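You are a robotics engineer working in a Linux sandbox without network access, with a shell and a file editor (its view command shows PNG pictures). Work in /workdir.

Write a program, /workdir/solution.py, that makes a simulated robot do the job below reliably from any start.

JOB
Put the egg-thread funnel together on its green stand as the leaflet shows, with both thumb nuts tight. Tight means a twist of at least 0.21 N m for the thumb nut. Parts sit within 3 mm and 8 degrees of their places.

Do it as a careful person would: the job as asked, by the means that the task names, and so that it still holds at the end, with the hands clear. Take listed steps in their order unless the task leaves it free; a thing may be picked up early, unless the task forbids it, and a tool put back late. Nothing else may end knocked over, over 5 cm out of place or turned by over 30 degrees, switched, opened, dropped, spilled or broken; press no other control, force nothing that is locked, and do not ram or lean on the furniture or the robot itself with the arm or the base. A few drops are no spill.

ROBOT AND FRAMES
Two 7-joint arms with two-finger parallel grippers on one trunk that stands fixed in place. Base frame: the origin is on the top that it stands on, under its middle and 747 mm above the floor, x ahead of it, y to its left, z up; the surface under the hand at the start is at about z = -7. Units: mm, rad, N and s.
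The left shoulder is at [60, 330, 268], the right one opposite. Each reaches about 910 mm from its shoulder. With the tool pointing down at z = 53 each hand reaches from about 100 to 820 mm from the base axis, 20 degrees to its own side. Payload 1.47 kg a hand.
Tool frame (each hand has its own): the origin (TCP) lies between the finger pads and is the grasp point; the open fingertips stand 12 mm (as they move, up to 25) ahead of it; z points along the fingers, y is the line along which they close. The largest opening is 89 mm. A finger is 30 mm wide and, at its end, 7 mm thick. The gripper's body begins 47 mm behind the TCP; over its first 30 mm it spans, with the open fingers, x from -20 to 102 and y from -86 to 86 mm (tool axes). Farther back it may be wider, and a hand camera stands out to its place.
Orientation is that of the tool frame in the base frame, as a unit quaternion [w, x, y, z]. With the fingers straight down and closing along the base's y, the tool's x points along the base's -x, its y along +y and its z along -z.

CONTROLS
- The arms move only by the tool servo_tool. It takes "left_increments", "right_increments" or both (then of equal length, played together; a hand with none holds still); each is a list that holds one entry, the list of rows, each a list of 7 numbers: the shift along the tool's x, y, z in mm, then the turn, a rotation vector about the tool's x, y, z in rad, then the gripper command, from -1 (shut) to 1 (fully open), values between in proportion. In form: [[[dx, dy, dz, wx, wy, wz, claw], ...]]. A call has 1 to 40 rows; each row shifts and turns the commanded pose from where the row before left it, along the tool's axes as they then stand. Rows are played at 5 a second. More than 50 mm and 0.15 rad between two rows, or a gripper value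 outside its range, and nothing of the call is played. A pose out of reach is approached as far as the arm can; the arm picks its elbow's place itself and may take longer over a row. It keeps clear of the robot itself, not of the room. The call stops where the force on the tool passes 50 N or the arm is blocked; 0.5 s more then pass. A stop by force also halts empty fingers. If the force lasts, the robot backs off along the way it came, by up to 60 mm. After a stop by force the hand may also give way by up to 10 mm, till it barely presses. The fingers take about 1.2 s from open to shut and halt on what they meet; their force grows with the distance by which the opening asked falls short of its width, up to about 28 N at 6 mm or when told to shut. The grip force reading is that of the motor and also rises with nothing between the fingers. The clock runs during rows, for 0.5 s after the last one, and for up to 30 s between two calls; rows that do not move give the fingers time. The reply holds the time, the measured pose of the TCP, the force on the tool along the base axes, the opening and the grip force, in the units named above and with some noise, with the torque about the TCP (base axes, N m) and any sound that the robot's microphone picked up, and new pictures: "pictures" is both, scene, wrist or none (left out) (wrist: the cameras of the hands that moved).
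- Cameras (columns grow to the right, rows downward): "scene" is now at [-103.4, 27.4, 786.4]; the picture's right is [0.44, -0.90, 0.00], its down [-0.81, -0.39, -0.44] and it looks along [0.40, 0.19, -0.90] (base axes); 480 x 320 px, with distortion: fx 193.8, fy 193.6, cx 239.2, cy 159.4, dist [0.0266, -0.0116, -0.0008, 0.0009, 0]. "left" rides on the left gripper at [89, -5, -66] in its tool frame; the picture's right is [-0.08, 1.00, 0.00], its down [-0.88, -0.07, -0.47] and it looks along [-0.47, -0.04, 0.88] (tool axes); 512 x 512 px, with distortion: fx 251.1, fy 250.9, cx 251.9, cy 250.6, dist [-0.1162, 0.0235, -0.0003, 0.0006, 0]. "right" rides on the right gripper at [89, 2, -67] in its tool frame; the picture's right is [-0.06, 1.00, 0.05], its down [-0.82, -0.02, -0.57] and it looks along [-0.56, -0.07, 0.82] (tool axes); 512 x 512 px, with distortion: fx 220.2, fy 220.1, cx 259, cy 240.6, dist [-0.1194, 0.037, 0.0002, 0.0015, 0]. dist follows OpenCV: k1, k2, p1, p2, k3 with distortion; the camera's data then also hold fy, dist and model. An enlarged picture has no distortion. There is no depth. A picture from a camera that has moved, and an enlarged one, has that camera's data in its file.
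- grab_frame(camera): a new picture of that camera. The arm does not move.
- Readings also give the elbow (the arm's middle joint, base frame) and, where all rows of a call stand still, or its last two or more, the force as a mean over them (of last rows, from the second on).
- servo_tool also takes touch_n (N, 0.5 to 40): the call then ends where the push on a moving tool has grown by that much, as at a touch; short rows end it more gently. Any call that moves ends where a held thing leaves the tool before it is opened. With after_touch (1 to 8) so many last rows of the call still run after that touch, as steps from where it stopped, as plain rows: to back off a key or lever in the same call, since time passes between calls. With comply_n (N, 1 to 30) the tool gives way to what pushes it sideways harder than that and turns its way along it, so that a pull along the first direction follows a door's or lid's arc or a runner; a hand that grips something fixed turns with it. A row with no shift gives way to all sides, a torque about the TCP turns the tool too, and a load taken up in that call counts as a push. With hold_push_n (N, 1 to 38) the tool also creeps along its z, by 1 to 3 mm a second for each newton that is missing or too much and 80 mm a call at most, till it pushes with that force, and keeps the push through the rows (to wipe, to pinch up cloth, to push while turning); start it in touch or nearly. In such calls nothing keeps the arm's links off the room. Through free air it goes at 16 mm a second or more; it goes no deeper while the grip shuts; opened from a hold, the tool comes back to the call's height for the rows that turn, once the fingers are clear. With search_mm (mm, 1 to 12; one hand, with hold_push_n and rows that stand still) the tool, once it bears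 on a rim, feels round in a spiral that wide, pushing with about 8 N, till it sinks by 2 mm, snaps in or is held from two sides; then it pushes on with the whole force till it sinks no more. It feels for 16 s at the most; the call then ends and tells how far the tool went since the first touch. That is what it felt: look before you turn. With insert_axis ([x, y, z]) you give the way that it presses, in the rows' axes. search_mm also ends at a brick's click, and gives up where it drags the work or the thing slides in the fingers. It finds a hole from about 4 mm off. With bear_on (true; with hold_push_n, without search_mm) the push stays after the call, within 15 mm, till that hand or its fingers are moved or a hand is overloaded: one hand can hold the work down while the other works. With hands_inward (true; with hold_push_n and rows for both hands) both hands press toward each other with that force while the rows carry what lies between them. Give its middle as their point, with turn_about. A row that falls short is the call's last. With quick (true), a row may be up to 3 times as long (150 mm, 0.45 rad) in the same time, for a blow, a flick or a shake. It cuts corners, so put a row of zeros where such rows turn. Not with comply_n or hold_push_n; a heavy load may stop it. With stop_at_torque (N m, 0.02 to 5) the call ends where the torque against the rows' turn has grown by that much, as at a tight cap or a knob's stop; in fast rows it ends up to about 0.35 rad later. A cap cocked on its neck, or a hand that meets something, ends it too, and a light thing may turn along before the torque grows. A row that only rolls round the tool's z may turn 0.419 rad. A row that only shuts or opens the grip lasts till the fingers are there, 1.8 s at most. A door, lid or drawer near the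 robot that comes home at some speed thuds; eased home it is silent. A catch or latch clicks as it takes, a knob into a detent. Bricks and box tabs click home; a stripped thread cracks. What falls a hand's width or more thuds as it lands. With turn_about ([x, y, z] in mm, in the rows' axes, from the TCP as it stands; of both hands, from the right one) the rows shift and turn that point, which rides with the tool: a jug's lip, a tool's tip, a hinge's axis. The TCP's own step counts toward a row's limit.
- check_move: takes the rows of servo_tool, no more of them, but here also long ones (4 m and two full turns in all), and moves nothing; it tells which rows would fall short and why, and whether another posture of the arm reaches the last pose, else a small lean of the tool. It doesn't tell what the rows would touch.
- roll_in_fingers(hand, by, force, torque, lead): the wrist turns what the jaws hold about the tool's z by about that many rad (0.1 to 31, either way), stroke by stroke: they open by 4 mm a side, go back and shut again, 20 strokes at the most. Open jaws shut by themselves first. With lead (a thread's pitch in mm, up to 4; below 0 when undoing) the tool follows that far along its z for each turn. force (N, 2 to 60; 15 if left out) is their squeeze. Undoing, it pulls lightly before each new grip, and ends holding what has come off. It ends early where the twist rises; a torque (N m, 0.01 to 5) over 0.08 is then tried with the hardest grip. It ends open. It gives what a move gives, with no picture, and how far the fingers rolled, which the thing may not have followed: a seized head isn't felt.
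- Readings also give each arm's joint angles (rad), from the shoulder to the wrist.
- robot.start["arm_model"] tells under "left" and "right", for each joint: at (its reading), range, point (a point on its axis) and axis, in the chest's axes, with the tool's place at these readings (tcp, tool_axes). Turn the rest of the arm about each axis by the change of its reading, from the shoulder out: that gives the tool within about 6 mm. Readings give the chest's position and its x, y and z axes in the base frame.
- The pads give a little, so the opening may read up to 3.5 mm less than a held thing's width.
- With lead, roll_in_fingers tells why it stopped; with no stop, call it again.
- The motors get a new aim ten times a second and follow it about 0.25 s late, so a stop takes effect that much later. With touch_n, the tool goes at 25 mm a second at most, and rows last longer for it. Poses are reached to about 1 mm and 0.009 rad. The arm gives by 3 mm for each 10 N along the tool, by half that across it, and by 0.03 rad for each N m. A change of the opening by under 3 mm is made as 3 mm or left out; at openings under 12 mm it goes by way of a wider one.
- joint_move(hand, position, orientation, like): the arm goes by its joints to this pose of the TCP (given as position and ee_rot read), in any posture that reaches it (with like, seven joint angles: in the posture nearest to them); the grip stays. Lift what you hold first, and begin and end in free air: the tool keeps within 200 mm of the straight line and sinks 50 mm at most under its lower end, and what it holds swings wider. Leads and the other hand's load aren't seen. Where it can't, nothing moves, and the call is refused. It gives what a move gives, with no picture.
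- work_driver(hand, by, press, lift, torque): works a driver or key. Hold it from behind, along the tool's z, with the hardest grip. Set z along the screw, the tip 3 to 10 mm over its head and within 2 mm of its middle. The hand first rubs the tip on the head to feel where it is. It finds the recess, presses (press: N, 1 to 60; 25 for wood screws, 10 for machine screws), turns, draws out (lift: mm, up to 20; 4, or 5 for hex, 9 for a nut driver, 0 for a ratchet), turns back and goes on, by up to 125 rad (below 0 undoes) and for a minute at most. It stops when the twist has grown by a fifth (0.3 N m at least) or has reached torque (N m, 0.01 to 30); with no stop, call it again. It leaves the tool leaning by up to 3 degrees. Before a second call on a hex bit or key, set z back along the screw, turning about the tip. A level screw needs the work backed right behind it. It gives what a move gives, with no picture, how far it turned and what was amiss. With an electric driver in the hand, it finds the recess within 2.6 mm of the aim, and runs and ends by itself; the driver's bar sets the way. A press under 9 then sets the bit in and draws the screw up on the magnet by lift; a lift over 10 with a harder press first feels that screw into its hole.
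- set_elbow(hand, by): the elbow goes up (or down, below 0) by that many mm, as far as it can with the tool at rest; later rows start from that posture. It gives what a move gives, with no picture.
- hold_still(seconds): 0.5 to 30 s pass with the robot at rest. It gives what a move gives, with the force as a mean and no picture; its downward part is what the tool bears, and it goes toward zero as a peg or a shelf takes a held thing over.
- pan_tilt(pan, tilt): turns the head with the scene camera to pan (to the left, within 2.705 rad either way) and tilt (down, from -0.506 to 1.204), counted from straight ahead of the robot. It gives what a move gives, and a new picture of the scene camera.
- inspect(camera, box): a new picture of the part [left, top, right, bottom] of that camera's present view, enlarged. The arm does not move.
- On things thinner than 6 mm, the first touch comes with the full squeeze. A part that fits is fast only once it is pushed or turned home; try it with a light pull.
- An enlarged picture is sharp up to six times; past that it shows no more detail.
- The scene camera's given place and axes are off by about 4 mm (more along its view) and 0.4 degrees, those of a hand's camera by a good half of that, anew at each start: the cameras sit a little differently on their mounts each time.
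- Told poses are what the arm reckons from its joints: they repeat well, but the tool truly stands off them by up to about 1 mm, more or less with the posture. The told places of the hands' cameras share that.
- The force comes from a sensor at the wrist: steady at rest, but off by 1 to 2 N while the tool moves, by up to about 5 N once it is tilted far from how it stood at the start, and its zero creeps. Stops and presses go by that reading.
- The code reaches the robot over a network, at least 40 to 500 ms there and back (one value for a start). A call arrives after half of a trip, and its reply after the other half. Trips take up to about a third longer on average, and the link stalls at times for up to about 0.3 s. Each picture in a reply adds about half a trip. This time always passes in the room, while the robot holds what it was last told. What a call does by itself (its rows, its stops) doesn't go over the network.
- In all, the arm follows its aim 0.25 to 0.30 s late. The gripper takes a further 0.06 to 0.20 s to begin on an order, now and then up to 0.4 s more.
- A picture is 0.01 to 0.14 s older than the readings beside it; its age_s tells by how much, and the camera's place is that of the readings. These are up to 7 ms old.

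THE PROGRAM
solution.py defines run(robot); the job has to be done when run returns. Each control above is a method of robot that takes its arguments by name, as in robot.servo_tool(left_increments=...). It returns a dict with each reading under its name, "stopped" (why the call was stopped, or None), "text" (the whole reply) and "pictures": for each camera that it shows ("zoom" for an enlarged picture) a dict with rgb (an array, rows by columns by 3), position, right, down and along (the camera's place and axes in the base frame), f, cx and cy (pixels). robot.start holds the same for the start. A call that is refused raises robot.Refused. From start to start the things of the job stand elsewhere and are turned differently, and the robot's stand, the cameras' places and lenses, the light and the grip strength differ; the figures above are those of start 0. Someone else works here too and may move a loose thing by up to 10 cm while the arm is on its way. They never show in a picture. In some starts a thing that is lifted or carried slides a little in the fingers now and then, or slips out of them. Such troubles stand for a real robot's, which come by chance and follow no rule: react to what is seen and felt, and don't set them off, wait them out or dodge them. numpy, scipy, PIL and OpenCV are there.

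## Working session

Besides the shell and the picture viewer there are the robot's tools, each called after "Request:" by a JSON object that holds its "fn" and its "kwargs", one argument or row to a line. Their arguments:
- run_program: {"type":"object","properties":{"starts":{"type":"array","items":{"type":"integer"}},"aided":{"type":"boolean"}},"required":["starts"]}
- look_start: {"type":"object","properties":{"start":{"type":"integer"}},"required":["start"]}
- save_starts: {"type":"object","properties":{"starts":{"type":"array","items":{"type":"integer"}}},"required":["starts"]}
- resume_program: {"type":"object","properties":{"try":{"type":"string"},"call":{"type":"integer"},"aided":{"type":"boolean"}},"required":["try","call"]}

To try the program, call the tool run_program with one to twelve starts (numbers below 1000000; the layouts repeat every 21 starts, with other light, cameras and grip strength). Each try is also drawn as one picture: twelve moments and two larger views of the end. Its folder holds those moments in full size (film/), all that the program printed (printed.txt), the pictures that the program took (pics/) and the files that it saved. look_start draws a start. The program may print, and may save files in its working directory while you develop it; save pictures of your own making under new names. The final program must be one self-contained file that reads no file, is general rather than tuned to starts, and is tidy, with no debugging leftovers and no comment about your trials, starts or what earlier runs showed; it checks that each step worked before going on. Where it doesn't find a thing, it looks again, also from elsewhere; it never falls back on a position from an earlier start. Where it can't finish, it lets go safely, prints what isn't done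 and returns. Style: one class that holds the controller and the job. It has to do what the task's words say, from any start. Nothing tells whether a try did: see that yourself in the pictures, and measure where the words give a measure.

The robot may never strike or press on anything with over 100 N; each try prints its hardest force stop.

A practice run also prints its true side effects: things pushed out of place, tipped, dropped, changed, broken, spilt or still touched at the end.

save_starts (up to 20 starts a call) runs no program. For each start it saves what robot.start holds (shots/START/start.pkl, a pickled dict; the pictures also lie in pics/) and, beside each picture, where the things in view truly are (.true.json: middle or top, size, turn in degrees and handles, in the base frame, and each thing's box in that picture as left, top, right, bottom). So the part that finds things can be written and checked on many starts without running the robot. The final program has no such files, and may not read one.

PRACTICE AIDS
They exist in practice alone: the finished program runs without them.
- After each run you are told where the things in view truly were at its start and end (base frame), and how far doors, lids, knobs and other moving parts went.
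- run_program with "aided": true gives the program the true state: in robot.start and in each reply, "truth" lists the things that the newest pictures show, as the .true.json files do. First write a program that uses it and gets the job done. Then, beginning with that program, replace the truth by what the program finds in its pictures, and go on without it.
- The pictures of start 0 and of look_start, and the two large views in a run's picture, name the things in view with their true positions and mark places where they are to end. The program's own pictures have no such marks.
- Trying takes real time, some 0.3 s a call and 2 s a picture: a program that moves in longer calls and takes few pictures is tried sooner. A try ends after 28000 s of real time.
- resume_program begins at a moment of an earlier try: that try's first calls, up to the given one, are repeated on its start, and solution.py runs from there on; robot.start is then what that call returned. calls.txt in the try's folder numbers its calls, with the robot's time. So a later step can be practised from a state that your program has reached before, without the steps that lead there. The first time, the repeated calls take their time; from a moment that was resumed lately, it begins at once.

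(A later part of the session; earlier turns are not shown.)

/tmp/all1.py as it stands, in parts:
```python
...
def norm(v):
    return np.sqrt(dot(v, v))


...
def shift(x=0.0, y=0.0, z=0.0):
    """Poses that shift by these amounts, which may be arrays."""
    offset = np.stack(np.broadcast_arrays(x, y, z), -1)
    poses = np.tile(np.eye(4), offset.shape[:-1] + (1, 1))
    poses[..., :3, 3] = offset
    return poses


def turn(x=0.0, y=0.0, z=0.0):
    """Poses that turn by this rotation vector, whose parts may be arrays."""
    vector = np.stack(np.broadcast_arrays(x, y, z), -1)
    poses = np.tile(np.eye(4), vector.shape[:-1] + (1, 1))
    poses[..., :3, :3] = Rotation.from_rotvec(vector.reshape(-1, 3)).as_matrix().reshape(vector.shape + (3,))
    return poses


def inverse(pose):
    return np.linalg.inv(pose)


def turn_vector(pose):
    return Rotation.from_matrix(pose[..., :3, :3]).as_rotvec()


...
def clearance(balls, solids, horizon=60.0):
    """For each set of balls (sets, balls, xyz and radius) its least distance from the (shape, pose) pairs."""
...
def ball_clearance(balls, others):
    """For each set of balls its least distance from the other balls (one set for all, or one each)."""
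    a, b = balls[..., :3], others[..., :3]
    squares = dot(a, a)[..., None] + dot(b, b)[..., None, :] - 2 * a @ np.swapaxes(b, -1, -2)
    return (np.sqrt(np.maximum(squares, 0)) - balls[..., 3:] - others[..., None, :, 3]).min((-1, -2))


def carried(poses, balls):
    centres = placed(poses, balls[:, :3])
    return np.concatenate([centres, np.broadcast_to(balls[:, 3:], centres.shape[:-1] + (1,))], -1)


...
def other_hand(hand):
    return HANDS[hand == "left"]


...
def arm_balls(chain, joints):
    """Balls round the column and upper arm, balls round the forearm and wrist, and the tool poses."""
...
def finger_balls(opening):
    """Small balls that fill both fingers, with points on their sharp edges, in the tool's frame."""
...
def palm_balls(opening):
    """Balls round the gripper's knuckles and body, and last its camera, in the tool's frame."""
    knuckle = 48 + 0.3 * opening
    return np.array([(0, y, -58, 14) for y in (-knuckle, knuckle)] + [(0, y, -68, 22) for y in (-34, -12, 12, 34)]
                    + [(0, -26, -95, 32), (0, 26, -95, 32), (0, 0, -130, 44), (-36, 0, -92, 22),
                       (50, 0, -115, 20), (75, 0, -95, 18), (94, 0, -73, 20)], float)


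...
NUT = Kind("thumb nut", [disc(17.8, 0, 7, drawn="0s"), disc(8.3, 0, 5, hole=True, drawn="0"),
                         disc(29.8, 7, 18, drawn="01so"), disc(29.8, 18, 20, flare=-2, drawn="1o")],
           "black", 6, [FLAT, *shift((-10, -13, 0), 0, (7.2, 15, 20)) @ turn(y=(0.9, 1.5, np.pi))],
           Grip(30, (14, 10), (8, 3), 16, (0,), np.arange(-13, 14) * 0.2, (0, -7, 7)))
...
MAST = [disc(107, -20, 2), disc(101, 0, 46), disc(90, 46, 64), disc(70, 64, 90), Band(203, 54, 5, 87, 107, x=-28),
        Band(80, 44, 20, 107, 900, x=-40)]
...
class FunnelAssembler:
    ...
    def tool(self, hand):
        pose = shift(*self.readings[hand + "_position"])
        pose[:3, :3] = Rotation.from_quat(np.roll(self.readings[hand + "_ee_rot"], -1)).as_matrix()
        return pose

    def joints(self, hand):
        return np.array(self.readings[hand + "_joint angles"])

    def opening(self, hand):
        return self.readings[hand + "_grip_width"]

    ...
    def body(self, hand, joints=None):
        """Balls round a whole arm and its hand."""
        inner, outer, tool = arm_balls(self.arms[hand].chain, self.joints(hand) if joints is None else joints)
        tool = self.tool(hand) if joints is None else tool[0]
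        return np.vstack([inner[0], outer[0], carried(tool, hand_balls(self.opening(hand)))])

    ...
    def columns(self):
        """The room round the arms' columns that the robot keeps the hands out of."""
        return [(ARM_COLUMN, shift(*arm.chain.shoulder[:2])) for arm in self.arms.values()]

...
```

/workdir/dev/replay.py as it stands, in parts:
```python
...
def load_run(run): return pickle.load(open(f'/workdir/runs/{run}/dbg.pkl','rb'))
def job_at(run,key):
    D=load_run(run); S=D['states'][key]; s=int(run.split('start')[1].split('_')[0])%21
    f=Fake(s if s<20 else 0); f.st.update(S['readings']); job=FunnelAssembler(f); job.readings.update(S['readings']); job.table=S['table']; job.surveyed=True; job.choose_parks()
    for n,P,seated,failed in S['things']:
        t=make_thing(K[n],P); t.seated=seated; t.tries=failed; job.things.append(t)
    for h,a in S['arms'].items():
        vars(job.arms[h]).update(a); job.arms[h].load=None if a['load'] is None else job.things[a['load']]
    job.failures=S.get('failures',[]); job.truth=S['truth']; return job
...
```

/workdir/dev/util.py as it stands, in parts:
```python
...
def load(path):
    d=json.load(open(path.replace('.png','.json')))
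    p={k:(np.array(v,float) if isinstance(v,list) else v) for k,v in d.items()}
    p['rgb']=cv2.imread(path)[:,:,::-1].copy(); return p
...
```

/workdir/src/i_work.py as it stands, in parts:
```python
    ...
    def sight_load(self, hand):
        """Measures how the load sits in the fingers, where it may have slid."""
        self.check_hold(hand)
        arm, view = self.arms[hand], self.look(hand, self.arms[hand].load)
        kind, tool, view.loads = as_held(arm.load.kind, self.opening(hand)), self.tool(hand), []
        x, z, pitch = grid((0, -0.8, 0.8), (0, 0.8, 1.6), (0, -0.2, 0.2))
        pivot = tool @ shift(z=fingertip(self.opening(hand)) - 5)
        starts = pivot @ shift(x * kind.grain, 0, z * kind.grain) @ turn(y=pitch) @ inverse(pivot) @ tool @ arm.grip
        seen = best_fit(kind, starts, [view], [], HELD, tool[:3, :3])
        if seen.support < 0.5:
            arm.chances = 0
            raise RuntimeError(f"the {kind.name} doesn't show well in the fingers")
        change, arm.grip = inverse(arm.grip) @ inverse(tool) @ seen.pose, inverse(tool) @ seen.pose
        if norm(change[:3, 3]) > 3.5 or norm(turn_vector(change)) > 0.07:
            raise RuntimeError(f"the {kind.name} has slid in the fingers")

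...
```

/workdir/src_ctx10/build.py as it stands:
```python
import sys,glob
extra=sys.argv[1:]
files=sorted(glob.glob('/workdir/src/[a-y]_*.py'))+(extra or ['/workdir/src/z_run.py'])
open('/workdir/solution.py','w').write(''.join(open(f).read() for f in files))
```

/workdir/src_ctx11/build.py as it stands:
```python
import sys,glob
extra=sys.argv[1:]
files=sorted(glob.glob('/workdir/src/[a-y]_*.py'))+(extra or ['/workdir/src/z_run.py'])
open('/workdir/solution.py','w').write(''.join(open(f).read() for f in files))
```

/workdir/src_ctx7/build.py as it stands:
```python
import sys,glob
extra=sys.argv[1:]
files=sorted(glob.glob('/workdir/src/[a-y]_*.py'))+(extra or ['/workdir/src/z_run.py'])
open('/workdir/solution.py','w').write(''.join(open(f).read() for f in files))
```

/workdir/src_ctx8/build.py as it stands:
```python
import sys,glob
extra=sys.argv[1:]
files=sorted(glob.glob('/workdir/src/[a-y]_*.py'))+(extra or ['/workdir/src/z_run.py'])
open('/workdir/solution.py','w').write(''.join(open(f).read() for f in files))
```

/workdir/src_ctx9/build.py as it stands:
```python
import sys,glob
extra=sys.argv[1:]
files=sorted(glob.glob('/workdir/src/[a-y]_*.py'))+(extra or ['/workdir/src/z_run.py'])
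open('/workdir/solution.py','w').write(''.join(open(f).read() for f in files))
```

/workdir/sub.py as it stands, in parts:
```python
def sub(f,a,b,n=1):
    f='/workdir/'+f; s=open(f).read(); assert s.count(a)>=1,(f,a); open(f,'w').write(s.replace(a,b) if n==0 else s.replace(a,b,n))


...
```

```bash
cd /workdir && cut -c1-200 $(ls -d runs/*_start366 | tail -1)/log.txt | grep -v "do_step\|^ \|Traceback\|fit sight " | head -60
```

```text
79 pick thumb nut [  93.9 -188.8    5. ] left p-0 c2.1 w46 t 150
95 seat thumb nut p-0 ^0 t 186
105   fit sight_host stand sup 0.61 moved [-0.3 -0.7 -0. ] [-0.   0.   0.2] err [-1.3 -1.4  0.4] tilt 0.0/0
106   fit sight_load thumb nut sup 0.75 moved [ 0.1 -0.3  1.2] [ 0. -0.  0.] err [-0.5 -1.1  1.3] tilt 0.3/1
109 3.5 0.0 [3.8 0.1 9.4] [-0.6, 0.1, 0.3] free [ 3.8 -0.5 15.8] [-0.1, 0.3, -0.3]
112 2.8 0.0 [ 3.2 -0.   9.6] [0.0, -0.3, 0.4] free [ 2.5  0.2 15.6] [0.1, 0.0, -0.4]
115 2.1 0.0 [0.8 0.3 6.3] [1.8, -0.5, -2.4] free [ 1.6  0.2 13.2] [0.0, 0.1, -0.5]
118 1.4 0.0 [1.  0.5 5.8] [-1.9, 3.4, 1.5] STUCK [1.5 0.3 5.9] [-0.2, 0.9, 0.1]
120    back True
123 0.7 0.0 [1.2 0.3 5.3] [0.0, 0.1, 0.9] STUCK [1.4 0.3 5.5] [0.8, 0.1, 0.5]
125    back True
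128 0.0 3.5 [-0.   3.   6.5] [-0.6, 0.1, 0.8] free [-0.1  3.3 12.5] [-0.2, -0.2, 0.2]
131 0.0 2.8 [-0.2  2.7  6.4] [-0.4, -0.2, 1.0] free [-0.6  2.4 12.9] [0.0, -0.4, 0.2]
134 0.0 2.1 [0.4 2.7 6.4] [-0.5, 0.0, 0.8] free [ 0.6  2.9 12.7] [-0.1, -0.3, -0.5]
137 0.0 1.4 [0.1 1.3 5.1] [0.9, 3.2, -2.6] free [-0.1  1.1 13. ] [-0.1, -0.4, -0.3]
140 0.0 0.7 [0.1 1.3 5.1] [0.2, 0.1, 0.1] STUCK [-0.   1.4  5.3] [-0.1, 0.2, 0.3]
142    back True
145 -3.5 0.0 [-3.4 -0.6  6. ] [-0.6, -0.3, 0.3] free [-3.8 -0.5 12.3] [-0.2, -0.1, -0.2]
148 -2.8 0.0 [-2.6  0.2  6. ] [-0.4, 0.0, 0.6] free [-3.2 -0.  12.4] [-0.1, -0.1, -0.4]
151 -2.1 0.0 [-2.  -0.   5.9] [0.1, -0.1, 0.0] free [-2.5 -0.1 12.1] [-0.4, -0.4, -0.1]
154 -1.4 0.0 [-1.6  0.9  5.3] [0.0, 0.3, 0.8] STUCK [-1.7  0.9  5.3] [0.2, 0.1, 0.0]
156    back True
159 -0.7 0.0 [-0.7  0.7  5.8] [0.2, 0.5, 0.2] STUCK [-0.3  0.6  6. ] [0.8, 0.0, 0.0]
161    back True
164 -0.0 -3.5 [ 0.4 -4.   6.5] [0.3, 0.1, 0.4] free [-0.1 -3.9 12.8] [-0.4, -0.3, -0.3]
167 -0.0 -2.8 [-0.3 -2.9  6.5] [-0.8, -0.3, 0.8] free [-0.7 -2.7 13. ] [-0.4, -0.3, -0.3]
170 -0.0 -2.1 [ 0.1 -2.1  6.5] [-0.6, 0.0, 0.5] free [-0.2 -1.8 13. ] [-0.4, 0.0, -0.3]
173 -0.0 -1.4 [-0.4 -0.2  5.8] [0.4, 0.9, -0.9] free [-0.  -0.9 12.8] [-0.3, 0.1, -0.3]
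176 -0.0 -0.7 [-0.2 -0.8  5.6] [0.7, 0.5, -3.9] free [ 0.6 -2.  14.3] [-0.3, 0.1, -0.3]
```

```bash
cd /workdir && export OMP_NUM_THREADS=1 OPENBLAS_NUM_THREADS=1 && python src/build.py && cat > dev/t23.py <<'E'
exec(open('/workdir/dev/replay.py').read())
import re
rows={}; out=[]
for f in sorted(glob.glob('runs/0[5-9]*/dbg.pkl')):
    run=f.split('/')[1]
    if run<'050': continue
    D=load_run(run); L=open(f[:-7]+'log.txt').read().split('\n')
    for F in D['fits']:
        if F['who']=='sight_load':
            d=(F['after']-F['before'])[:3,3]@F['rest'][0]; w=turn_vector(F['after']@inverse(F['before']))@F['rest'][0]
            if norm(d)<3.5: rows.setdefault((F['name'],F['views'][0]['camera']),[]).append(np.r_[d,np.degrees(w)])
            if F['name']=='thumb nut':
                i=[k for k,l in enumerate(L) if l.startswith('%d   fit sight_load'%F['n'])][0]
                if 'lower left' in L[i+1]:
                    bad=any('ERROR' in x for x in L[i+1:i+7])
                    if bad: print(run,F['n'],F['views'][0]['camera'],d,np.degrees(w))
for k,v in sorted(rows.items()): print(k,len(v),np.mean(v,0),np.std(v,0))
E
python dev/t23.py
```

```text
059_start351 375 right [1.5  0.2  0.08] [ 0.38 -1.07  0.01]
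065_start362 389 left [ 1.74 -0.07 -1.83] [-0.01  1.46 -0.  ]
065_start363 522 right [ 1.54  0.24 -0.82] [0.2 0.4 0. ]
065_start367 482 left [ 2.12  0.07 -1.23] [0.   1.79 0.  ]
065_start367 519 left [ 1.49  0.26 -0.88] [ 0.28  1.35 -0.01]
('drip pan', 'left') 29 [-0.12  0.08  0.24 -0.05 -0.07 -0.  ] [0.65 0.45 0.84 0.16 0.91 0.18]
('drip pan', 'right') 25 [ 0.15 -0.02  0.15 -0.01  0.3  -0.12] [0.84 0.36 0.68 0.09 0.8  0.21]
('funnel', 'left') 43 [ 0.09 -0.03 -0.11 -0.01  0.08  0.03] [0.29 0.34 0.37 0.09 0.12 0.15]
('funnel', 'right') 2 [-0.09 -0.3   0.81  0.06  0.03 -0.01] [0.78 0.38 0.01 0.   0.03 0.02]
('gasket', 'left') 44 [-0.04 -0.04  0.17  0.02  0.08  0.01] [0.38 0.35 0.54 0.12 0.19 0.15]
('gasket', 'right') 2 [-0.18 -0.02 -0.12  0.04 -0.07  0.1 ] [0.45 0.14 0.21 0.05 0.12 0.23]
('lid', 'left') 35 [ 0.14  0.16 -0.04  0.06  0.11 -0.26] [0.62 0.39 0.53 0.24 0.3  1.06]
('lid', 'right') 12 [ 0.08 -0.04 -0.05  0.09  0.1   0.18] [0.41 0.28 0.48 0.23 0.27 0.7 ]
('sieve', 'left') 26 [ 0.13 -0.03 -0.14 -0.03  0.04  0.01] [0.32 0.3  0.46 0.1  0.15 0.13]
('sieve', 'right') 19 [ 0.    0.1   0.02  0.03 -0.   -0.  ] [0.29 0.3  0.38 0.12 0.11 0.08]
('spout', 'left') 113 [ 0.13 -0.02 -0.11  0.07  0.12 -0.23] [0.7  0.33 0.92 0.2  1.06 0.49]
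('spout', 'right') 38 [-0.21 -0.02  0.56  0.2  -0.09 -0.27] [0.83 0.43 0.81 0.41 1.09 0.57]
('spout plate', 'left') 64 [ 0.08  0.    0.02 -0.1   0.76  0.01] [0.34 0.28 0.38 0.2  2.95 0.1 ]
('spout plate', 'right') 2 [-0.27  0.04  0.3  -0.02 -0.14  0.01] [0.13 0.06 0.31 0.05 0.15 0.  ]
('thumb nut', 'left') 40 [ 0.4   0.11 -0.41  0.02  0.36 -0.  ] [0.91 0.23 1.03 0.16 1.07 0.01]
('thumb nut', 'right') 21 [ 0.5  -0.12 -0.29 -0.04 -0.21 -0.  ] [0.94 0.32 1.07 0.23 1.2  0.01]
```

```bash
cd /workdir && export OMP_NUM_THREADS=1 OPENBLAS_NUM_THREADS=1 && python - <<'E'
from sub import sub
sub('src/i_work.py','''        change, arm.grip = inverse(arm.grip) @ inverse(tool) @ seen.pose, inverse(tool) @ seen.pose
        if norm(change[:3, 3]) > 3.5 or norm(turn_vector(change)) > 0.07:
''','''        change = inverse(arm.load.pose) @ seen.pose
        slid = norm(change[:3, 3]) > 3.5 or norm(turn_vector(change)) > 0.07
        trust = 0.35 if arm.load.kind is NUT and not slid else 1
        arm.grip = arm.grip @ shift(*trust * change[:3, 3]) @ turn(*trust * turn_vector(change))
        if slid:
''')
sub('src/i_work.py','''"""Measures how the load sits in the fingers, where it may have slid."""''','''"""Measures how the load sits in the fingers, where it may have slid. A nut shows that only roughly."""''')
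E
python src/build.py; for s in 360 361 364; do echo == $s; grep -B3 "ERROR.*\(refuses\|no free\|another\)" runs/065_start$s/log.txt | grep -v "do_step\|fit\|^--" | cut -c1-170; done; grep -h REFUSED runs/06*/log.txt runs/059*/log.txt | cut -d' ' -f4- | sort | uniq -c
```

```text
== 360
272 pick spout [  65.2 -150.5    0.6] left p64 c4.6 w32 t 578
277   ERROR no free way for the left arm
306 pick spout [  65.2 -150.5    0.6] left p48 c6.7 w32 t 659
312   ERROR no free way for the left arm
405   REFUSED joint_move it found no way there; nothing moved
406   REFUSED joint_move it found no way there; nothing moved
407   REFUSED joint_move it found no way there; nothing moved
407   ERROR the left arm refuses its way
427   REFUSED joint_move it found no way there; nothing moved
428   REFUSED joint_move it found no way there; nothing moved
428   REFUSED joint_move it found no way there; nothing moved
428   ERROR the left arm refuses its way
== 361
285   REFUSED joint_move it found no way there; nothing moved
286   REFUSED joint_move it found no way there; nothing moved
286   REFUSED joint_move it found no way there; nothing moved
286   ERROR the left arm refuses its way
305 seat spout p-31 ^12 t 604
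307   ERROR the right arm took another posture
307 seat spout p-31 ^12 t 612
310   ERROR the right arm took another posture
== 364
205   REFUSED joint_move it found no way there; nothing moved
206   REFUSED joint_move it found no way there; nothing moved
207   REFUSED joint_move it found no way there; nothing moved
207   ERROR the right arm refuses its way
272   REFUSED joint_move it found no way there; nothing moved
272   REFUSED joint_move it found no way there; nothing moved
273   REFUSED joint_move it found no way there; nothing moved
273   ERROR the right arm refuses its way
273 pick spout [72.1 16.1  0.6] right p64 c18.4 w24 t 502
274   ERROR no free way for the right arm
     54 REFUSED joint_move it found no way there; nothing moved
```

```bash
cd /workdir && export OMP_NUM_THREADS=1 OPENBLAS_NUM_THREADS=1 && cat > dev/t24.py <<'E'
exec(open('/workdir/dev/replay.py').read())
for f in sorted(glob.glob('runs/0[56]*/log.txt')):
    run=f.split('/')[1]
    if run<'054': continue
    for l in open(f):
        if 'ERROR' in l and ('refuses' in l or 'another posture' in l):
            n=int(l.split()[0]); h=l.split()[3]; D=load_run(run); job=job_at(run,(n,'error')); q=job.joints(h); T=job.tool(h)
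            inner,outer,_=arm_balls(job.arms[h].chain,q); palm=carried(T,palm_balls(job.opening(h))); fing=carried(T,finger_balls(job.opening(h)))
            g=lambda B:[int(clearance(B[None],[s],99.)[0]) for s in [(MAST,shift())]+job.columns()]+[int(ball_clearance(B[None],job.body(other_hand(h)))[0])]
            last=[x for x in D['hops'] if x[0]<=n and x[1]==h][-1]
            print(run[9:],n,h,l.split()[5],'L' if job.arms[h].load else '-',T[:3,3].round(),q,'in',g(inner[0,8:])[::3],'out',g(outer[0]),'palm',g(np.vstack([palm,fing])), np.array(last[3]) if 'another' in l else '')
E
python dev/t24.py
```

```text
339 330 left took - [ 33.  84. 568.] [ 1.78 -0.43  0.13  1.44  2.86 -1.55 -1.54] in [99, 417] out [99, 99, 99, 275] palm [42, 99, 99, 154] [ 0.91 -1.08  0.23  1.99  0.36  1.55  0.98]
339 339 left refuses - [-366. -253.  257.] [ 2.51  0.57 -0.41  1.4   0.3   0.75  1.39] in [87, 207] out [60, 99, 99, 139] palm [99, 99, 99, 252] 
349 442 right refuses - [ 215. -316.  142.] [-0.29 -0.56  0.2   2.79  0.2   1.43  0.05] in [99, 270] out [99, 99, 94, 327] palm [99, 99, 48, 458] 
349 452 left refuses - [ 100. -164.  355.] [1.36 0.1  0.12 1.56 0.04 1.52 1.05] in [99, 447] out [45, 99, 99, 60] palm [99, 99, 72, 16] 
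349 455 left refuses - [ 258. -108.  193.] [ 0.84  0.18  0.12  1.95  0.45  1.22 -1.04] in [99, 417] out [99, 99, 99, 85] palm [99, 99, 99, 10] 
349 456 left refuses - [ 258. -108.  192.] [ 0.84  0.19  0.12  1.94  0.44  1.22 -1.04] in [99, 416] out [99, 99, 99, 85] palm [99, 99, 99, 10] 
349 457 left refuses - [ 258. -108.  192.] [ 0.84  0.19  0.12  1.94  0.44  1.22 -1.04] in [99, 416] out [99, 99, 99, 85] palm [99, 99, 99, 10] 
349 468 right refuses - [ 166. -292.  106.] [-1.8   0.26  1.8   2.7  -0.02  1.49 -2.84] in [99, 390] out [99, 99, 99, 429] palm [99, 99, -3, 435] 
360 407 left refuses - [ 227. -233.  128.] [ 1.16  0.5   0.15  1.67 -0.09  0.99  2.47] in [89, 348] out [96, 99, 84, 29] palm [99, 99, 76, 29] 
360 428 left refuses - [ 251. -244.  101.] [ 1.18  0.6   0.12  1.58 -0.2   1.    0.57] in [73, 324] out [97, 99, 77, 16] palm [99, 99, 57, 33] 
361 286 left refuses - [-184.  -39.  254.] [ 2.22  0.07  0.12  1.9  -0.36  1.44  1.92] in [99, 429] out [71, 99, 99, 268] palm [70, 99, 99, 257] 
361 307 right took L [-113.  -85.  520.] [ 2.11 -0.79  0.26  2.02 -0.33  1.48  2.04] in [99, 431] out [99, 99, 99, 283] palm [47, 99, 99, 170] [ 1.5  -0.97  0.46  2.03  0.08  1.43  1.65]
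361 310 right took L [  49. -220.  839.] [ 1.45 -1.03  0.41  1.68 -1.02  1.38  2.15] in [99, 554] out [99, 99, 99, 598] palm [99, 99, 99, 535] [ 1.1  -1.16  0.32  1.71 -0.66  1.14  1.97]
364 207 right refuses - [105.  25. 167.] [ 1.13  0.74  0.39  1.45 -0.07  2.17 -2.48] in [68, 216] out [93, 8, 99, 21] palm [35, 88, 99, 74] 
364 273 right refuses - [103.  96. 259.] [ 1.38  0.04  0.02  1.88  0.11  1.46 -2.8 ] in [99, 372] out [62, 99, 99, 2] palm [53, 99, 99, 45] 
```

```bash
cd /workdir && python src/build.py dev/dbg.py
```

```text
(no output)
```

Request:
{"fn": "run_program", "kwargs": {
  "starts": [369,370,371,372,373,374,375,376],
  "aided": true
}}

```text
start 369: the program ran to its end; ended at 2100 s after 911 calls; force stops 0; side effects: none; picture: runs/069_start369/film.png
truly, at the start (base frame, mm): drip pan middle [270.0, -391.0, 8.0], turned 161.0 degrees; spout plate middle [139.0, 476.0, 17.0], turned 99.0 degrees; gasket middle [229.0, 482.0, 15.0], turned -84.0 degrees; copper funnel middle [385.0, 396.0, 25.0], turned -104.0 degrees; brass spout middle [68.0, -156.0, 0.0], turned -61.0 degrees; brass spout middle [347.0, 184.0, 0.0], turned -144.0 degrees; brass spout middle [343.0, 70.0, 0.0], turned 167.0 degrees; brass spout middle [129.0, 81.0, 0.0], turned 71.0 degrees; brass spout middle [91.0, -66.0, 0.0], turned -58.0 degrees; yolk sieve middle [362.0, -164.0, 13.0], turned -9.0 degrees; funnel lid middle [433.0, -18.0, 11.0], turned 40.0 degrees; thumb nut middle [556.0, -93.0, 5.0], turned -81.0 degrees; thumb nut middle [383.0, -308.0, 5.0], turned -32.0 degrees; leaflet middle [607.0, 222.0, 127.0], turned -87.0 degrees; spout rack middle [220.0, -124.0, 21.0], turned -84.0 degrees; funnel stand middle [227.0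, 144.0, 54.0], turned -84.0 degrees
truly, at the end (base frame, mm): drip pan middle [227.0, 143.0, 22.0], turned 97.0 degrees; spout plate middle [227.0, 143.0, 94.0], turned -84.0 degrees; gasket middle [226.0, 143.0, 99.0], turned -84.0 degrees; copper funnel middle [227.0, 143.0, 131.0], turned 96.0 degrees; yolk sieve middle [228.0, 143.0, 154.0], turned 96.0 degrees; funnel lid middle [228.0, 142.0, 181.0], turned -84.0 degrees; thumb nut middle [238.0, 38.0, 114.0], turned 34.0 degrees; thumb nut middle [216.0, 249.0, 114.0], turned -91.0 degrees; plate rest middle [185.0, 477.0, 4.0], turned -84.0 degrees
Trying again: the drip pan has slid in the fingers.
Trying again: the drip pan has slid in the fingers.
Trying again: the drip pan stopped 10 mm above its seat.
Trying again: the drip pan stopped 10 mm above its seat.
Trying again: the spout plate has slid in the fingers.
Trying again: the left hand was stopped: stopped in row 10 (left hand): the held thing left the tool; the commanded pose is now the measured one.
Trying again: the spout isn't in the fingers.
Trying again: no free way for the left arm.
Trying again: the left arm refuses its way.
Trying again: the right hand was stopped: stopped in row 5 (right hand): the held thing left the tool; the commanded pose is now the measured one.
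Trying again: the spout isn't in the fingers.
Trying again: no free way for the left arm.
Trying again: the spout has slid in the fingers.
Trying again: the spout has slid in the fingers.
Trying again: the gasket has slid in the fingers.
The funnel is together.
calls 907 clock 2099.8

start 370: the program ran to its end; ended at 1213 s after 663 calls; force stops 0; side effects: none; picture: runs/069_start370/film.png
truly, at the start (base frame, mm): drip pan middle [439.0, -17.0, 9.0], turned -34.0 degrees; spout plate middle [240.0, 491.0, 18.0], turned -105.0 degrees; gasket middle [330.0, 455.0, 16.0], turned 77.0 degrees; copper funnel middle [462.0, 442.0, 26.0], turned -102.0 degrees; brass spout middle [157.0, 106.0, 1.0], turned 61.0 degrees; brass spout middle [273.0, -237.0, 1.0], turned -162.0 degrees; brass spout middle [525.0, 84.0, 1.0], turned -15.0 degrees; brass spout middle [99.0, 129.0, 1.0], turned 58.0 degrees; brass spout middle [435.0, -114.0, 1.0], turned -15.0 degrees; yolk sieve middle [419.0, -263.0, 14.0], turned -61.0 degrees; funnel lid middle [307.0, -83.0, 12.0], turned -84.0 degrees; thumb nut middle [155.0, -291.0, 6.0], turned 106.0 degrees; thumb nut middle [68.0, -196.0, 6.0], turned -135.0 degrees; funnel stand middle [296.0, 173.0, 55.0], turned -97.0 degrees; leaflet middle [681.0, 191.0, 128.0], turned -100.0 degrees; spout rack middle [227.0, -85.0, 14.0], turned -97.0 degrees
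truly, at the end (base frame, mm): drip pan middle [295.0, 173.0, 23.0], turned 83.0 degrees; spout plate middle [296.0, 174.0, 95.0], turned -98.0 degrees; gasket middle [295.0, 173.0, 101.0], turned -98.0 degrees; copper funnel middle [295.0, 174.0, 133.0], turned 82.0 degrees; yolk sieve middle [294.0, 174.0, 156.0], turned 83.0 degrees; funnel lid middle [295.0, 175.0, 183.0], turned -97.0 degrees; thumb nut middle [282.0, 68.0, 116.0], turned 0.0 degrees; thumb nut middle [309.0, 279.0, 116.0], turned 120.0 degrees
The funnel is together.
calls 663 clock 1213.4

start 371: the program ran to its end; ended at 1143 s after 643 calls; force stops 0; side effects: none; picture: runs/069_start371/film.png
truly, at the start (base frame, mm): drip pan middle [306.0, 98.0, 10.0], turned -80.0 degrees; spout plate middle [-7.0, 643.0, 19.0], turned 79.0 degrees; gasket middle [98.0, 598.0, 17.0], turned 70.0 degrees; copper funnel middle [291.0, 597.0, 27.0], turned 111.0 degrees; brass spout middle [330.0, -113.0, 3.0], turned 135.0 degrees; brass spout middle [175.0, -44.0, 3.0], turned -179.0 degrees; brass spout middle [319.0, 328.0, 3.0], turned 67.0 degrees; brass spout middle [521.0, -12.0, 3.0], turned -121.0 degrees; brass spout middle [401.0, 17.0, 3.0], turned -80.0 degrees; yolk sieve middle [168.0, -187.0, 15.0], turned -40.0 degrees; funnel lid middle [419.0, 152.0, 13.0], turned -90.0 degrees; thumb nut middle [375.0, -39.0, 7.0], turned 81.0 degrees; thumb nut middle [87.0, 196.0, 7.0], turned 25.0 degrees; spout rack middle [222.0, 39.0, 15.0], turned -76.0 degrees; leaflet middle [550.0, 374.0, 130.0], turned -77.0 degrees; funnel stand middle [204.0, 309.0, 56.0], turned -72.0 degrees
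truly, at the end (base frame, mm): drip pan middle [204.0, 308.0, 24.0], turned 108.0 degrees; spout plate middle [204.0, 310.0, 96.0], turned 108.0 degrees; gasket middle [204.0, 308.0, 102.0], turned -72.0 degrees; copper funnel middle [204.0, 309.0, 134.0], turned 108.0 degrees; yolk sieve middle [205.0, 309.0, 157.0], turned 108.0 degrees; funnel lid middle [205.0, 309.0, 184.0], turned 108.0 degrees; thumb nut middle [172.0, 410.0, 117.0], turned -66.0 degrees; thumb nut middle [237.0, 208.0, 117.0], turned -150.0 degrees; plate rest middle [55.0, 615.0, 6.0], turned -107.0 degrees
Trying again: the spout plate has slid in the fingers.
Trying again: the sieve has slid in the fingers.
The funnel is together.
calls 641 clock 1142.9

start 372: the program ran to its end; ended at 1112 s after 597 calls; force stops 0; side effects: none; picture: runs/069_start372/film.png
truly, at the start (base frame, mm): drip pan middle [380.0, -6.0, 3.0], turned -105.0 degrees; spout plate middle [215.0, 556.0, 12.0], turned 56.0 degrees; gasket middle [272.0, 484.0, 10.0], turned 60.0 degrees; copper funnel middle [525.0, 486.0, 20.0], turned 100.0 degrees; brass spout middle [42.0, -156.0, -4.0], turned -42.0 degrees; brass spout middle [110.0, -128.0, -4.0], turned -135.0 degrees; brass spout middle [151.0, 211.0, -4.0], turned 171.0 degrees; brass spout middle [485.0, -9.0, -4.0], turned -170.0 degrees; brass spout middle [151.0, -3.0, -4.0], turned 99.0 degrees; yolk sieve middle [486.0, -115.0, 8.0], turned -162.0 degrees; funnel lid middle [425.0, 175.0, 6.0], turned -131.0 degrees; thumb nut middle [315.0, -274.0, 0.0], turned -167.0 degrees; thumb nut middle [394.0, -230.0, 0.0], turned 100.0 degrees; funnel stand middle [288.0, 170.0, 50.0], turned -96.0 degrees; spout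 rack middle [249.0, -131.0, 8.0], turned -104.0 degrees; leaflet middle [655.0, 142.0, 123.0], turned -101.0 degrees
truly, at the end (base frame, mm): drip pan middle [287.0, 171.0, 17.0], turned -96.0 degrees; spout plate middle [288.0, 171.0, 89.0], turned -96.0 degrees; gasket middle [287.0, 171.0, 95.0], turned -96.0 degrees; copper funnel middle [288.0, 171.0, 127.0], turned -97.0 degrees; brass spout middle [288.0, 170.0, 84.0], turned -70.0 degrees; yolk sieve middle [289.0, 171.0, 150.0], turned -96.0 degrees; funnel lid middle [289.0, 171.0, 177.0], turned -96.0 degrees; thumb nut middle [299.0, 276.0, 110.0], turned -99.0 degrees; thumb nut middle [276.0, 65.0, 110.0], turned -18.0 degrees
The funnel is together.
calls 596 clock 1112.0

start 373: the program ran to its end; ended at 1951 s after 943 calls; force stops 0; side effects: none; picture: runs/069_start373/film.png
truly, at the start (base frame, mm): drip pan middle [447.0, -98.0, 10.0], turned 155.0 degrees; spout plate middle [280.0, 533.0, 19.0], turned 74.0 degrees; gasket middle [352.0, 494.0, 17.0], turned 67.0 degrees; copper funnel middle [494.0, 472.0, 27.0], turned 69.0 degrees; brass spout middle [77.0, -102.0, 3.0], turned -39.0 degrees; brass spout middle [267.0, -197.0, 3.0], turned -144.0 degrees; brass spout middle [258.0, -62.0, 3.0], turned -133.0 degrees; brass spout middle [108.0, 86.0, 3.0], turned 15.0 degrees; brass spout middle [288.0, -10.0, 3.0], turned -142.0 degrees; yolk sieve middle [416.0, 72.0, 15.0], turned 90.0 degrees; funnel lid middle [351.0, -279.0, 13.0], turned 55.0 degrees; thumb nut middle [83.0, -241.0, 7.0], turned 50.0 degrees; thumb nut middle [137.0, 177.0, 7.0], turned 64.0 degrees; leaflet middle [601.0, 152.0, 130.0], turned -107.0 degrees; plate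 rest middle [314.0, 505.0, 6.0], turned -112.0 degrees; funnel stand middle [274.0, 177.0, 56.0], turned -104.0 degrees
truly, at the end (base frame, mm): drip pan middle [273.0, 176.0, 24.0], turned -103.0 degrees; spout plate middle [273.0, 177.0, 96.0], turned 76.0 degrees; gasket middle [274.0, 176.0, 102.0], turned -104.0 degrees; copper funnel middle [273.0, 176.0, 134.0], turned -104.0 degrees; brass spout middle [267.0, 155.0, 91.0], turned -123.0 degrees; brass spout middle [273.0, 176.0, 91.0], turned -150.0 degrees; yolk sieve middle [273.0, 176.0, 157.0], turned -104.0 degrees; funnel lid middle [273.0, 176.0, 184.0], turned -104.0 degrees; thumb nut middle [248.0, 74.0, 117.0], turned 104.0 degrees; thumb nut middle [299.0, 280.0, 117.0], turned -154.0 degrees
Trying again: the right hand was stopped: stopped in row 23 (right hand): the held thing left the tool; the commanded pose is now the measured one.
Trying again: the drip pan isn't in the fingers.
Trying again: no free way for the left arm.
Trying again: no free way for the left arm.
Trying again: the right arm was stopped: stopped (right hand): the held thing left the tool; the commanded pose is now the measured one.
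Trying again: the thumb nut isn't in the fingers.
Trying again: the left hand was stopped: stopped in row 16 (left hand): the held thing left the tool; the commanded pose is now the measured one.
Trying again: the thumb nut isn't in the fingers.
Trying again: the right arm was stopped: stopped (right hand): the held thing left the tool; the commanded pose is now the measured one.
Trying again: the thumb nut isn't in the fingers.
Trying again: the thumb nut was pushed out to make room for a grip.
Trying again: the sieve isn't where it was.
Trying again: the left hand was stopped: stopped in row 11 (left hand): the held thing left the tool; the commanded pose is now the measured one.
Trying again: the sieve isn't in the fingers.
The funnel is together.
calls 943 clock 1950.7

start 374: the program ran to its end; ended at 1496 s after 728 calls; force stops 0; side effects: none; picture: runs/069_start374/film.png
truly, at the start (base frame, mm): drip pan middle [364.0, -8.0, 7.0], turned -80.0 degrees; spout plate middle [77.0, 551.0, 16.0], turned 73.0 degrees; gasket middle [149.0, 521.0, 14.0], turned 69.0 degrees; copper funnel middle [319.0, 536.0, 24.0], turned -115.0 degrees; brass spout middle [219.0, -177.0, 0.0], turned -91.0 degrees; brass spout middle [411.0, -124.0, 0.0], turned 100.0 degrees; brass spout middle [139.0, -4.0, 0.0], turned -33.0 degrees; brass spout middle [94.0, 249.0, 0.0], turned 128.0 degrees; brass spout middle [101.0, 163.0, 0.0], turned 151.0 degrees; yolk sieve middle [461.0, 133.0, 12.0], turned -50.0 degrees; funnel lid middle [421.0, 314.0, 10.0], turned -94.0 degrees; thumb nut middle [115.0, 92.0, 4.0], turned 73.0 degrees; thumb nut middle [522.0, -83.0, 4.0], turned 150.0 degrees; spout rack middle [256.0, -18.0, 12.0], turned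 -81.0 degrees; leaflet middle [625.0, 284.0, 127.0], turned -82.0 degrees; funnel stand middle [280.0, 258.0, 53.0], turned -92.0 degrees
truly, at the end (base frame, mm): drip pan middle [281.0, 258.0, 21.0], turned -92.0 degrees; spout plate middle [281.0, 258.0, 93.0], turned -91.0 degrees; gasket middle [149.0, 521.0, 14.0], turned 69.0 degrees; copper funnel middle [319.0, 536.0, 24.0], turned -115.0 degrees; brass spout middle [280.0, 234.0, 88.0], turned -58.0 degrees; brass spout middle [279.0, 212.0, 88.0], turned -123.0 degrees; brass spout middle [280.0, 257.0, 88.0], turned -136.0 degrees; brass spout middle [52.0, 263.0, 0.0], turned 100.0 degrees; brass spout middle [281.0, 281.0, 88.0], turned -48.0 degrees; yolk sieve middle [461.0, 133.0, 12.0], turned -50.0 degrees; funnel lid middle [421.0, 314.0, 10.0], turned -94.0 degrees; thumb nut middle [115.0, 92.0, 4.0], turned 73.0 degrees; thumb nut middle [522.0, -83.0, 4.0], turned 150.0 degrees; plate rest middle [111.0, 533.0, 3.0], turned -111.0 degrees
Trying again: the left hand was stopped: stopped in row 17 (left hand): the held thing left the tool; the commanded pose is now the measured one.
Trying again: the spout isn't in the fingers.
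Trying again: the spout was pushed out to make room for a grip.
The spout wasn't found.
Trying again: the spout was pushed out to make room for a grip.
Trying again: the spout was pushed out to make room for a grip.
Trying again: the spout was pushed out to make room for a grip.
Trying again: the spout was pushed out to make room for a grip.
Trying again: the left arm refuses its way.
Trying again: the spout was pushed out to make room for a grip.
The spout wasn't found.
Traceback (most recent call last):
  File "solution.py", line 1949, in run
    else: job.assemble()
          ~~~~~~~~~~~~^^
  File "solution.py", line 1827, in assemble
    while steps and self.persist(self.do_step, steps[0], rounds=40):
                    ~~~~~~~~~~~~^^^^^^^^^^^^^^^^^^^^^^^^^^^^^^^^^^^
  File "solution.py", line 1808, in persist
    if self.readings["clock"] < deadline and work(*arguments):
                                             ~~~~^^^^^^^^^^^^
  File "solution.py", line 1890, in g
    try: return f(*a,**k)
                ~^^^^^^^^
  File "solution.py", line 1775, in do_step
    self.recover()
    ~~~~~~~~~~~~^^
  File "solution.py", line 1770, in recover
    self.find_again(self.lost[-1].kind, self.lost[-1].pose)
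    ~~~~~~~~~~~~~~~^^^^^^^^^^^^^^^^^^^^^^^^^^^^^^^^^^^^^^^^
  File "solution.py", line 1919, in spy_find
    if misses[0]>=2: raise KeyError('dev stop: not found twice')
                     ^^^^^^^^^^^^^^^^^^^^^^^^^^^^^^^^^^^^^^^^^^^
KeyError: 'dev stop: not found twice'

calls 718 clock 1496.1

start 375: the program ran to its end; ended at 1243 s after 611 calls; force stops 0; side effects: none; picture: runs/069_start375/film.png
truly, at the start (base frame, mm): drip pan middle [459.0, -238.0, 12.0], turned 75.0 degrees; spout plate middle [194.0, 472.0, 21.0], turned 78.0 degrees; gasket middle [302.0, 454.0, 19.0], turned 70.0 degrees; copper funnel middle [475.0, 356.0, 29.0], turned -108.0 degrees; brass spout middle [119.0, 95.0, 4.0], turned 72.0 degrees; brass spout middle [495.0, -48.0, 4.0], turned 92.0 degrees; brass spout middle [354.0, -254.0, 4.0], turned 59.0 degrees; brass spout middle [521.0, -104.0, 4.0], turned 51.0 degrees; yolk sieve middle [366.0, -106.0, 17.0], turned -174.0 degrees; funnel lid middle [433.0, 106.0, 15.0], turned -76.0 degrees; thumb nut middle [202.0, -270.0, 9.0], turned 55.0 degrees; thumb nut middle [161.0, -173.0, 9.0], turned -80.0 degrees; leaflet middle [666.0, 187.0, 131.0], turned -100.0 degrees; funnel stand middle [297.0, 155.0, 58.0], turned -96.0 degrees; spout rack middle [225.0, -122.0, 17.0], turned -80.0 degrees
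truly, at the end (base frame, mm): drip pan middle [298.0, 155.0, 26.0], turned -96.0 degrees; spout plate middle [298.0, 154.0, 98.0], turned 84.0 degrees; gasket middle [297.0, 155.0, 104.0], turned -96.0 degrees; copper funnel middle [298.0, 154.0, 136.0], turned 84.0 degrees; yolk sieve middle [298.0, 153.0, 159.0], turned -97.0 degrees; funnel lid middle [299.0, 152.0, 186.0], turned -96.0 degrees; thumb nut middle [286.0, 50.0, 119.0], turned -48.0 degrees; thumb nut middle [309.0, 260.0, 119.0], turned -77.0 degrees
The funnel is together.
calls 610 clock 1243.0

start 376: the program ran to its end; ended at 1565 s after 851 calls; force stops 0; side effects: none; picture: runs/069_start376/film.png
truly, at the start (base frame, mm): drip pan middle [421.0, 47.0, 6.0], turned 88.0 degrees; spout plate middle [143.0, 510.0, 15.0], turned 119.0 degrees; gasket middle [216.0, 550.0, 13.0], turned -61.0 degrees; copper funnel middle [488.0, 510.0, 23.0], turned 0.0 degrees; brass spout middle [238.0, -201.0, -2.0], turned 4.0 degrees; brass spout middle [177.0, -4.0, -2.0], turned 22.0 degrees; brass spout middle [77.0, -186.0, -2.0], turned -164.0 degrees; brass spout middle [151.0, -152.0, -2.0], turned -6.0 degrees; yolk sieve middle [313.0, -59.0, 11.0], turned -88.0 degrees; funnel lid middle [404.0, 267.0, 9.0], turned -85.0 degrees; thumb nut middle [488.0, 15.0, 3.0], turned -92.0 degrees; thumb nut middle [136.0, 85.0, 3.0], turned 66.0 degrees; leaflet middle [634.0, 127.0, 125.0], turned -92.0 degrees; spout rack middle [233.0, -58.0, 11.0], turned -90.0 degrees; funnel stand middle [268.0, 207.0, 52.0], turned -90.0 degrees; plate rest middle [184.0, 524.0, 2.0], turned -55.0 degrees
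truly, at the end (base frame, mm): drip pan middle [267.0, 206.0, 20.0], turned -90.0 degrees; spout plate middle [269.0, 206.0, 92.0], turned 90.0 degrees; gasket middle [268.0, 207.0, 98.0], turned 90.0 degrees; copper funnel middle [267.0, 206.0, 130.0], turned -90.0 degrees; yolk sieve middle [268.0, 206.0, 153.0], turned -90.0 degrees; funnel lid middle [268.0, 205.0, 180.0], turned -90.0 degrees; thumb nut middle [268.0, 101.0, 113.0], turned 51.0 degrees; plate rest middle [184.0, 523.0, 2.0], turned -55.0 degrees
Trying again: the right arm was stopped: stopped (right hand): the held thing left the tool; the commanded pose is now the measured one.
Trying again: the spout isn't in the fingers.
Trying again: the right arm refuses its way.
Trying again: the left hand was stopped: stopped in row 11 (left hand): the held thing left the tool; the commanded pose is now the measured one.
Trying again: the spout isn't in the fingers.
Trying again: the right arm was stopped: stopped (right hand): the held thing left the tool; the commanded pose is now the measured one.
Trying again: the spout isn't in the fingers.
Trying again: the gasket has slid in the fingers.
Trying again: the left hand was stopped: stopped in row 17 (left hand): the held thing left the tool; the commanded pose is now the measured one.
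Trying again: the lid isn't in the fingers.
Trying again: the left hand was stopped: stopped in row 12 (left hand): the held thing left the tool; the commanded pose is now the measured one.
Trying again: the lid isn't in the fingers.
The funnel is together.
calls 848 clock 1564.9
```

```bash
cd /workdir && grep -n "check_seat thumb" runs/069_start376/log.txt | cut -c1-150; sed -n '/ push spout/,$p' runs/069_start374/log.txt | grep -v "do_step\|^ \|adopt" | cut -c1-170 | head -70
```

```text
209:554   fit check_seat thumb nut sup 0.68 moved [ 1.2 -0.2  0.9] [-0.8 -0.3 -0. ] err [-0.7  0.1  1.1] tilt 0.8/0
253:661   fit check_seat thumb nut sup 0.63 moved [ 1.  -0.1  1.4] [ 0.8 -0.   0. ] err [ 0.1 -0.2  1.7] tilt 0.8/0
282 push spout [ 94.8 269.1  -0.5] left [ 0.4  0.4 -0.8] w0 by [-69.8  -5.    0. ] t 500
286   fit sight spout sup 0.64 moved [-0.6 -0.5 -0.1] [ 0.  -0.   0.4] err [-0.7 -0.4 -0.6] tilt 79.4/79
290   ERROR the spout was pushed out to make room for a grip
291 find_again spout t 534
309   fit find_again spout sup 0.62 moved [-1.5 -0.5 -1.2] [-0.7  1.9 -1.4] err [-0.1  0.9 -0.4] tilt 79.1/79
316   fit find_again spout sup 0.23 moved [-1.6 -0.3 -1.2] [-0.3  5.5 -1.2] err [-28.6  -1.7  -1.6] tilt 84.9/79
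320   fit find_again spout sup 0.18 moved [-1.7 -0.4 -1.7] [ 0.6 -0.  -0.1] err [ -7.9 180.9  15.3] tilt 80.9/79
326   fit find_again spout sup 0.12 moved [-4.9 19.5 -0. ] [-1.8  2.9  0.8] err [   7.9 -241.3  -68. ] tilt 13.0/0
331   fit find_again spout sup 0.08 moved [ 1.5 -0.9 -1.1] [ 0.3 -1.1  0.4] err [ -17.2 -128.5  -68.9] tilt 9.7/0
380   fit find_again spout sup 0.53 moved [-1.6 -0.1 -1.4] [-0.3  1.2  0.8] err [-0.2  0.5 -0.2] tilt 79.3/79
385   fit find_again spout sup 0.19 moved [-0.2  0.  -0.1] [0.3 0.2 1. ] err [-56.8 213.2   1.6] tilt 81.4/79
389   fit find_again spout sup 0.15 moved [ 2.9  0.1 -0.7] [ 2.5 -1.4  1.5] err [ 56.9 213.   10.9] tilt 84.0/79
394   fit find_again spout sup 0.08 moved [-17.3   4.8  -6.7] [ 80.5 149.   -5. ] err [ -96.3 -524.1   13.9] tilt 176.2/79
403   fit find_again spout sup 0.03 moved [-0.5  0.8 -0.1] [-0.3 -0.5 -0.7] err [ 447.4 -136.   -11.8] tilt 125.0/0
403 find_again spout t 740
449   fit find_again spout sup 0.54 moved [-1.6  0.5 -0.1] [0.7 3.8 0.5] err [-0.3  1.3  1.2] tilt 78.2/79
449 push spout [ 93.7 267.3  -0.5] left [ 0.   0.8 -0.6] w0 by [-27.9  -2.8   0. ] t 839
455   fit sight spout sup 0.62 moved [ 0.6 -1.7 -0.1] [-0.   0.   1.8] err [ 0.2 -0.4 -0.6] tilt 79.4/79
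459   ERROR the spout was pushed out to make room for a grip
460 find_again spout t 880
479   fit find_again spout sup 0.53 moved [ 18.  -11.   -9.4] [  -5.7    2.3 -102.5] err [ 1.1 -0.2  1.2] tilt 79.1/79
479 push spout [ 89.1 263.8  -0.5] left [-0.6  0.6 -0.6] w0 by [-69.7  -6.6   0. ] t 925
486   fit sight spout sup 0.63 moved [-0.  -0.2  0. ] [ 0.  -0.   0.4] err [ 1.  -0.4 -0.5] tilt 79.4/79
490   ERROR the spout was pushed out to make room for a grip
491 find_again spout t 971
511   fit find_again spout sup 0.59 moved [ 0.8  0.6 -3.2] [-0.3  1.  -0.7] err [0.4 1.1 0.3] tilt 79.7/79
511 push spout [ 76.4 263.1  -0.5] left [-0.4  0.6 -0.6] w0 by [-69.9  -4.3   0. ] t 1016
516   fit sight spout sup 0.66 moved [ 0.4 -1.1  0. ] [ 0.  -0.  -0.4] err [ 0.8 -0.  -0.5] tilt 79.4/79
520   ERROR the spout was pushed out to make room for a grip
521 find_again spout t 1054
537   fit find_again spout sup 0.47 moved [  1.7   1.3 -16.5] [-6.1 45.2  3.9] err [ 0.1 -0.   0.4] tilt 80.4/79
537 push spout [ 65.2 262.   -0.5] left [ 0.4  0.4 -0.8] w0 by [-70.    2.5   0. ] t 1093
544   fit sight spout sup 0.65 moved [-0.8 -0.7 -0.1] [ 0.  -0.  -0.2] err [-0.6 -0.8 -0.6] tilt 79.4/79
548   ERROR the spout was pushed out to make room for a grip
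549 find_again spout t 1136
565   fit find_again spout sup 0.50 moved [-0.1 -0.5  2.7] [-0.3  1.   2.2] err [ 0.9 -0.   1.9] tilt 79.2/79
565 push spout [ 61.9 263.   -0.5] left [ 0.8  0.5 -0.3] w0 by [-42.   1.   0.] t 1171
573   REFUSED joint_move it found no way there; nothing moved
574   REFUSED joint_move it found no way there; nothing moved
574   REFUSED joint_move it found no way there; nothing moved
574   ERROR the left arm refuses its way
574 push spout [ 61.9 263.   -0.5] left [ 0.7  0.4 -0.6] w70 by [-70.   -1.2   0. ] t 1210
584   fit sight spout sup 0.70 moved [-1.2 -1.4 -0. ] [ 0.  -0.  -0.6] err [-0.4 -0.5 -0.6] tilt 79.4/79
588   ERROR the spout was pushed out to make room for a grip
589 find_again spout t 1256
603   fit find_again spout sup 0.57 moved [  9.7   3.8 -24.3] [  0.  -71.9  14.3] err [-0.3  1.3 -0.2] tilt 80.7/79
609   fit find_again spout sup 0.62 moved [20.8 -8.5 -5.8] [  -1.5    1.6 -117.7] err [-0.5  0.6 -1.9] tilt 79.5/79
613   fit find_again spout sup 0.09 moved [ 0.7 -0.2 -1.3] [-0.8 -0.2 -1.9] err [-133.5  -96.9   -1.8] tilt 78.6/79
619   fit find_again spout sup 0.07 moved [  0.8 -10.6   1.1] [ 0.8 -1.2  0.2] err [ -46.8 -287.9  -67.1] tilt 11.1/0
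627   fit find_again spout sup 0.10 moved [-1.7  2.9 -0.3] [-2.7 -5.5  1.9] err [ -19.9 -124.7  -68.2] tilt 14.3/0
687   fit find_again spout sup 0.54 moved [-0.7  0.3 -0.4] [0.1 0.1 1.3] err [-0.4  0.8 -0.9] tilt 79.4/79
691   fit find_again spout sup 0.20 moved [-1.1  0.2  0.4] [0.4 2.8 5.5] err [-27.1   3.1   1.8] tilt 84.3/79
695   fit find_again spout sup 0.14 moved [-0.9  1.7  2.7] [-2.7 -3.4  2.4] err [ -55.4 -238.3  155.9] tilt 74.5/79
704   fit find_again spout sup 0.17 moved [-5.4  1.9 -4.6] [-0.2  1.7  5.7] err [ -75.4 -330.3   35.1] tilt 125.2/79
706   REFUSED joint_move it found no way there; nothing moved
707   REFUSED joint_move it found no way there; nothing moved
708   REFUSED joint_move it found no way there; nothing moved
708   REFUSED joint_move it found no way there; nothing moved
708   REFUSED joint_move it found no way there; nothing moved
709   REFUSED joint_move it found no way there; nothing moved
718   fit find_again spout sup 0.12 moved [0.1 3.9 0.1] [-0.1 -4.3 12.5] err [ -40.2 -268.   165.2] tilt 127.5/79
718 Traceback (most recent call last):
KeyError: 'dev stop: not found twice'
```

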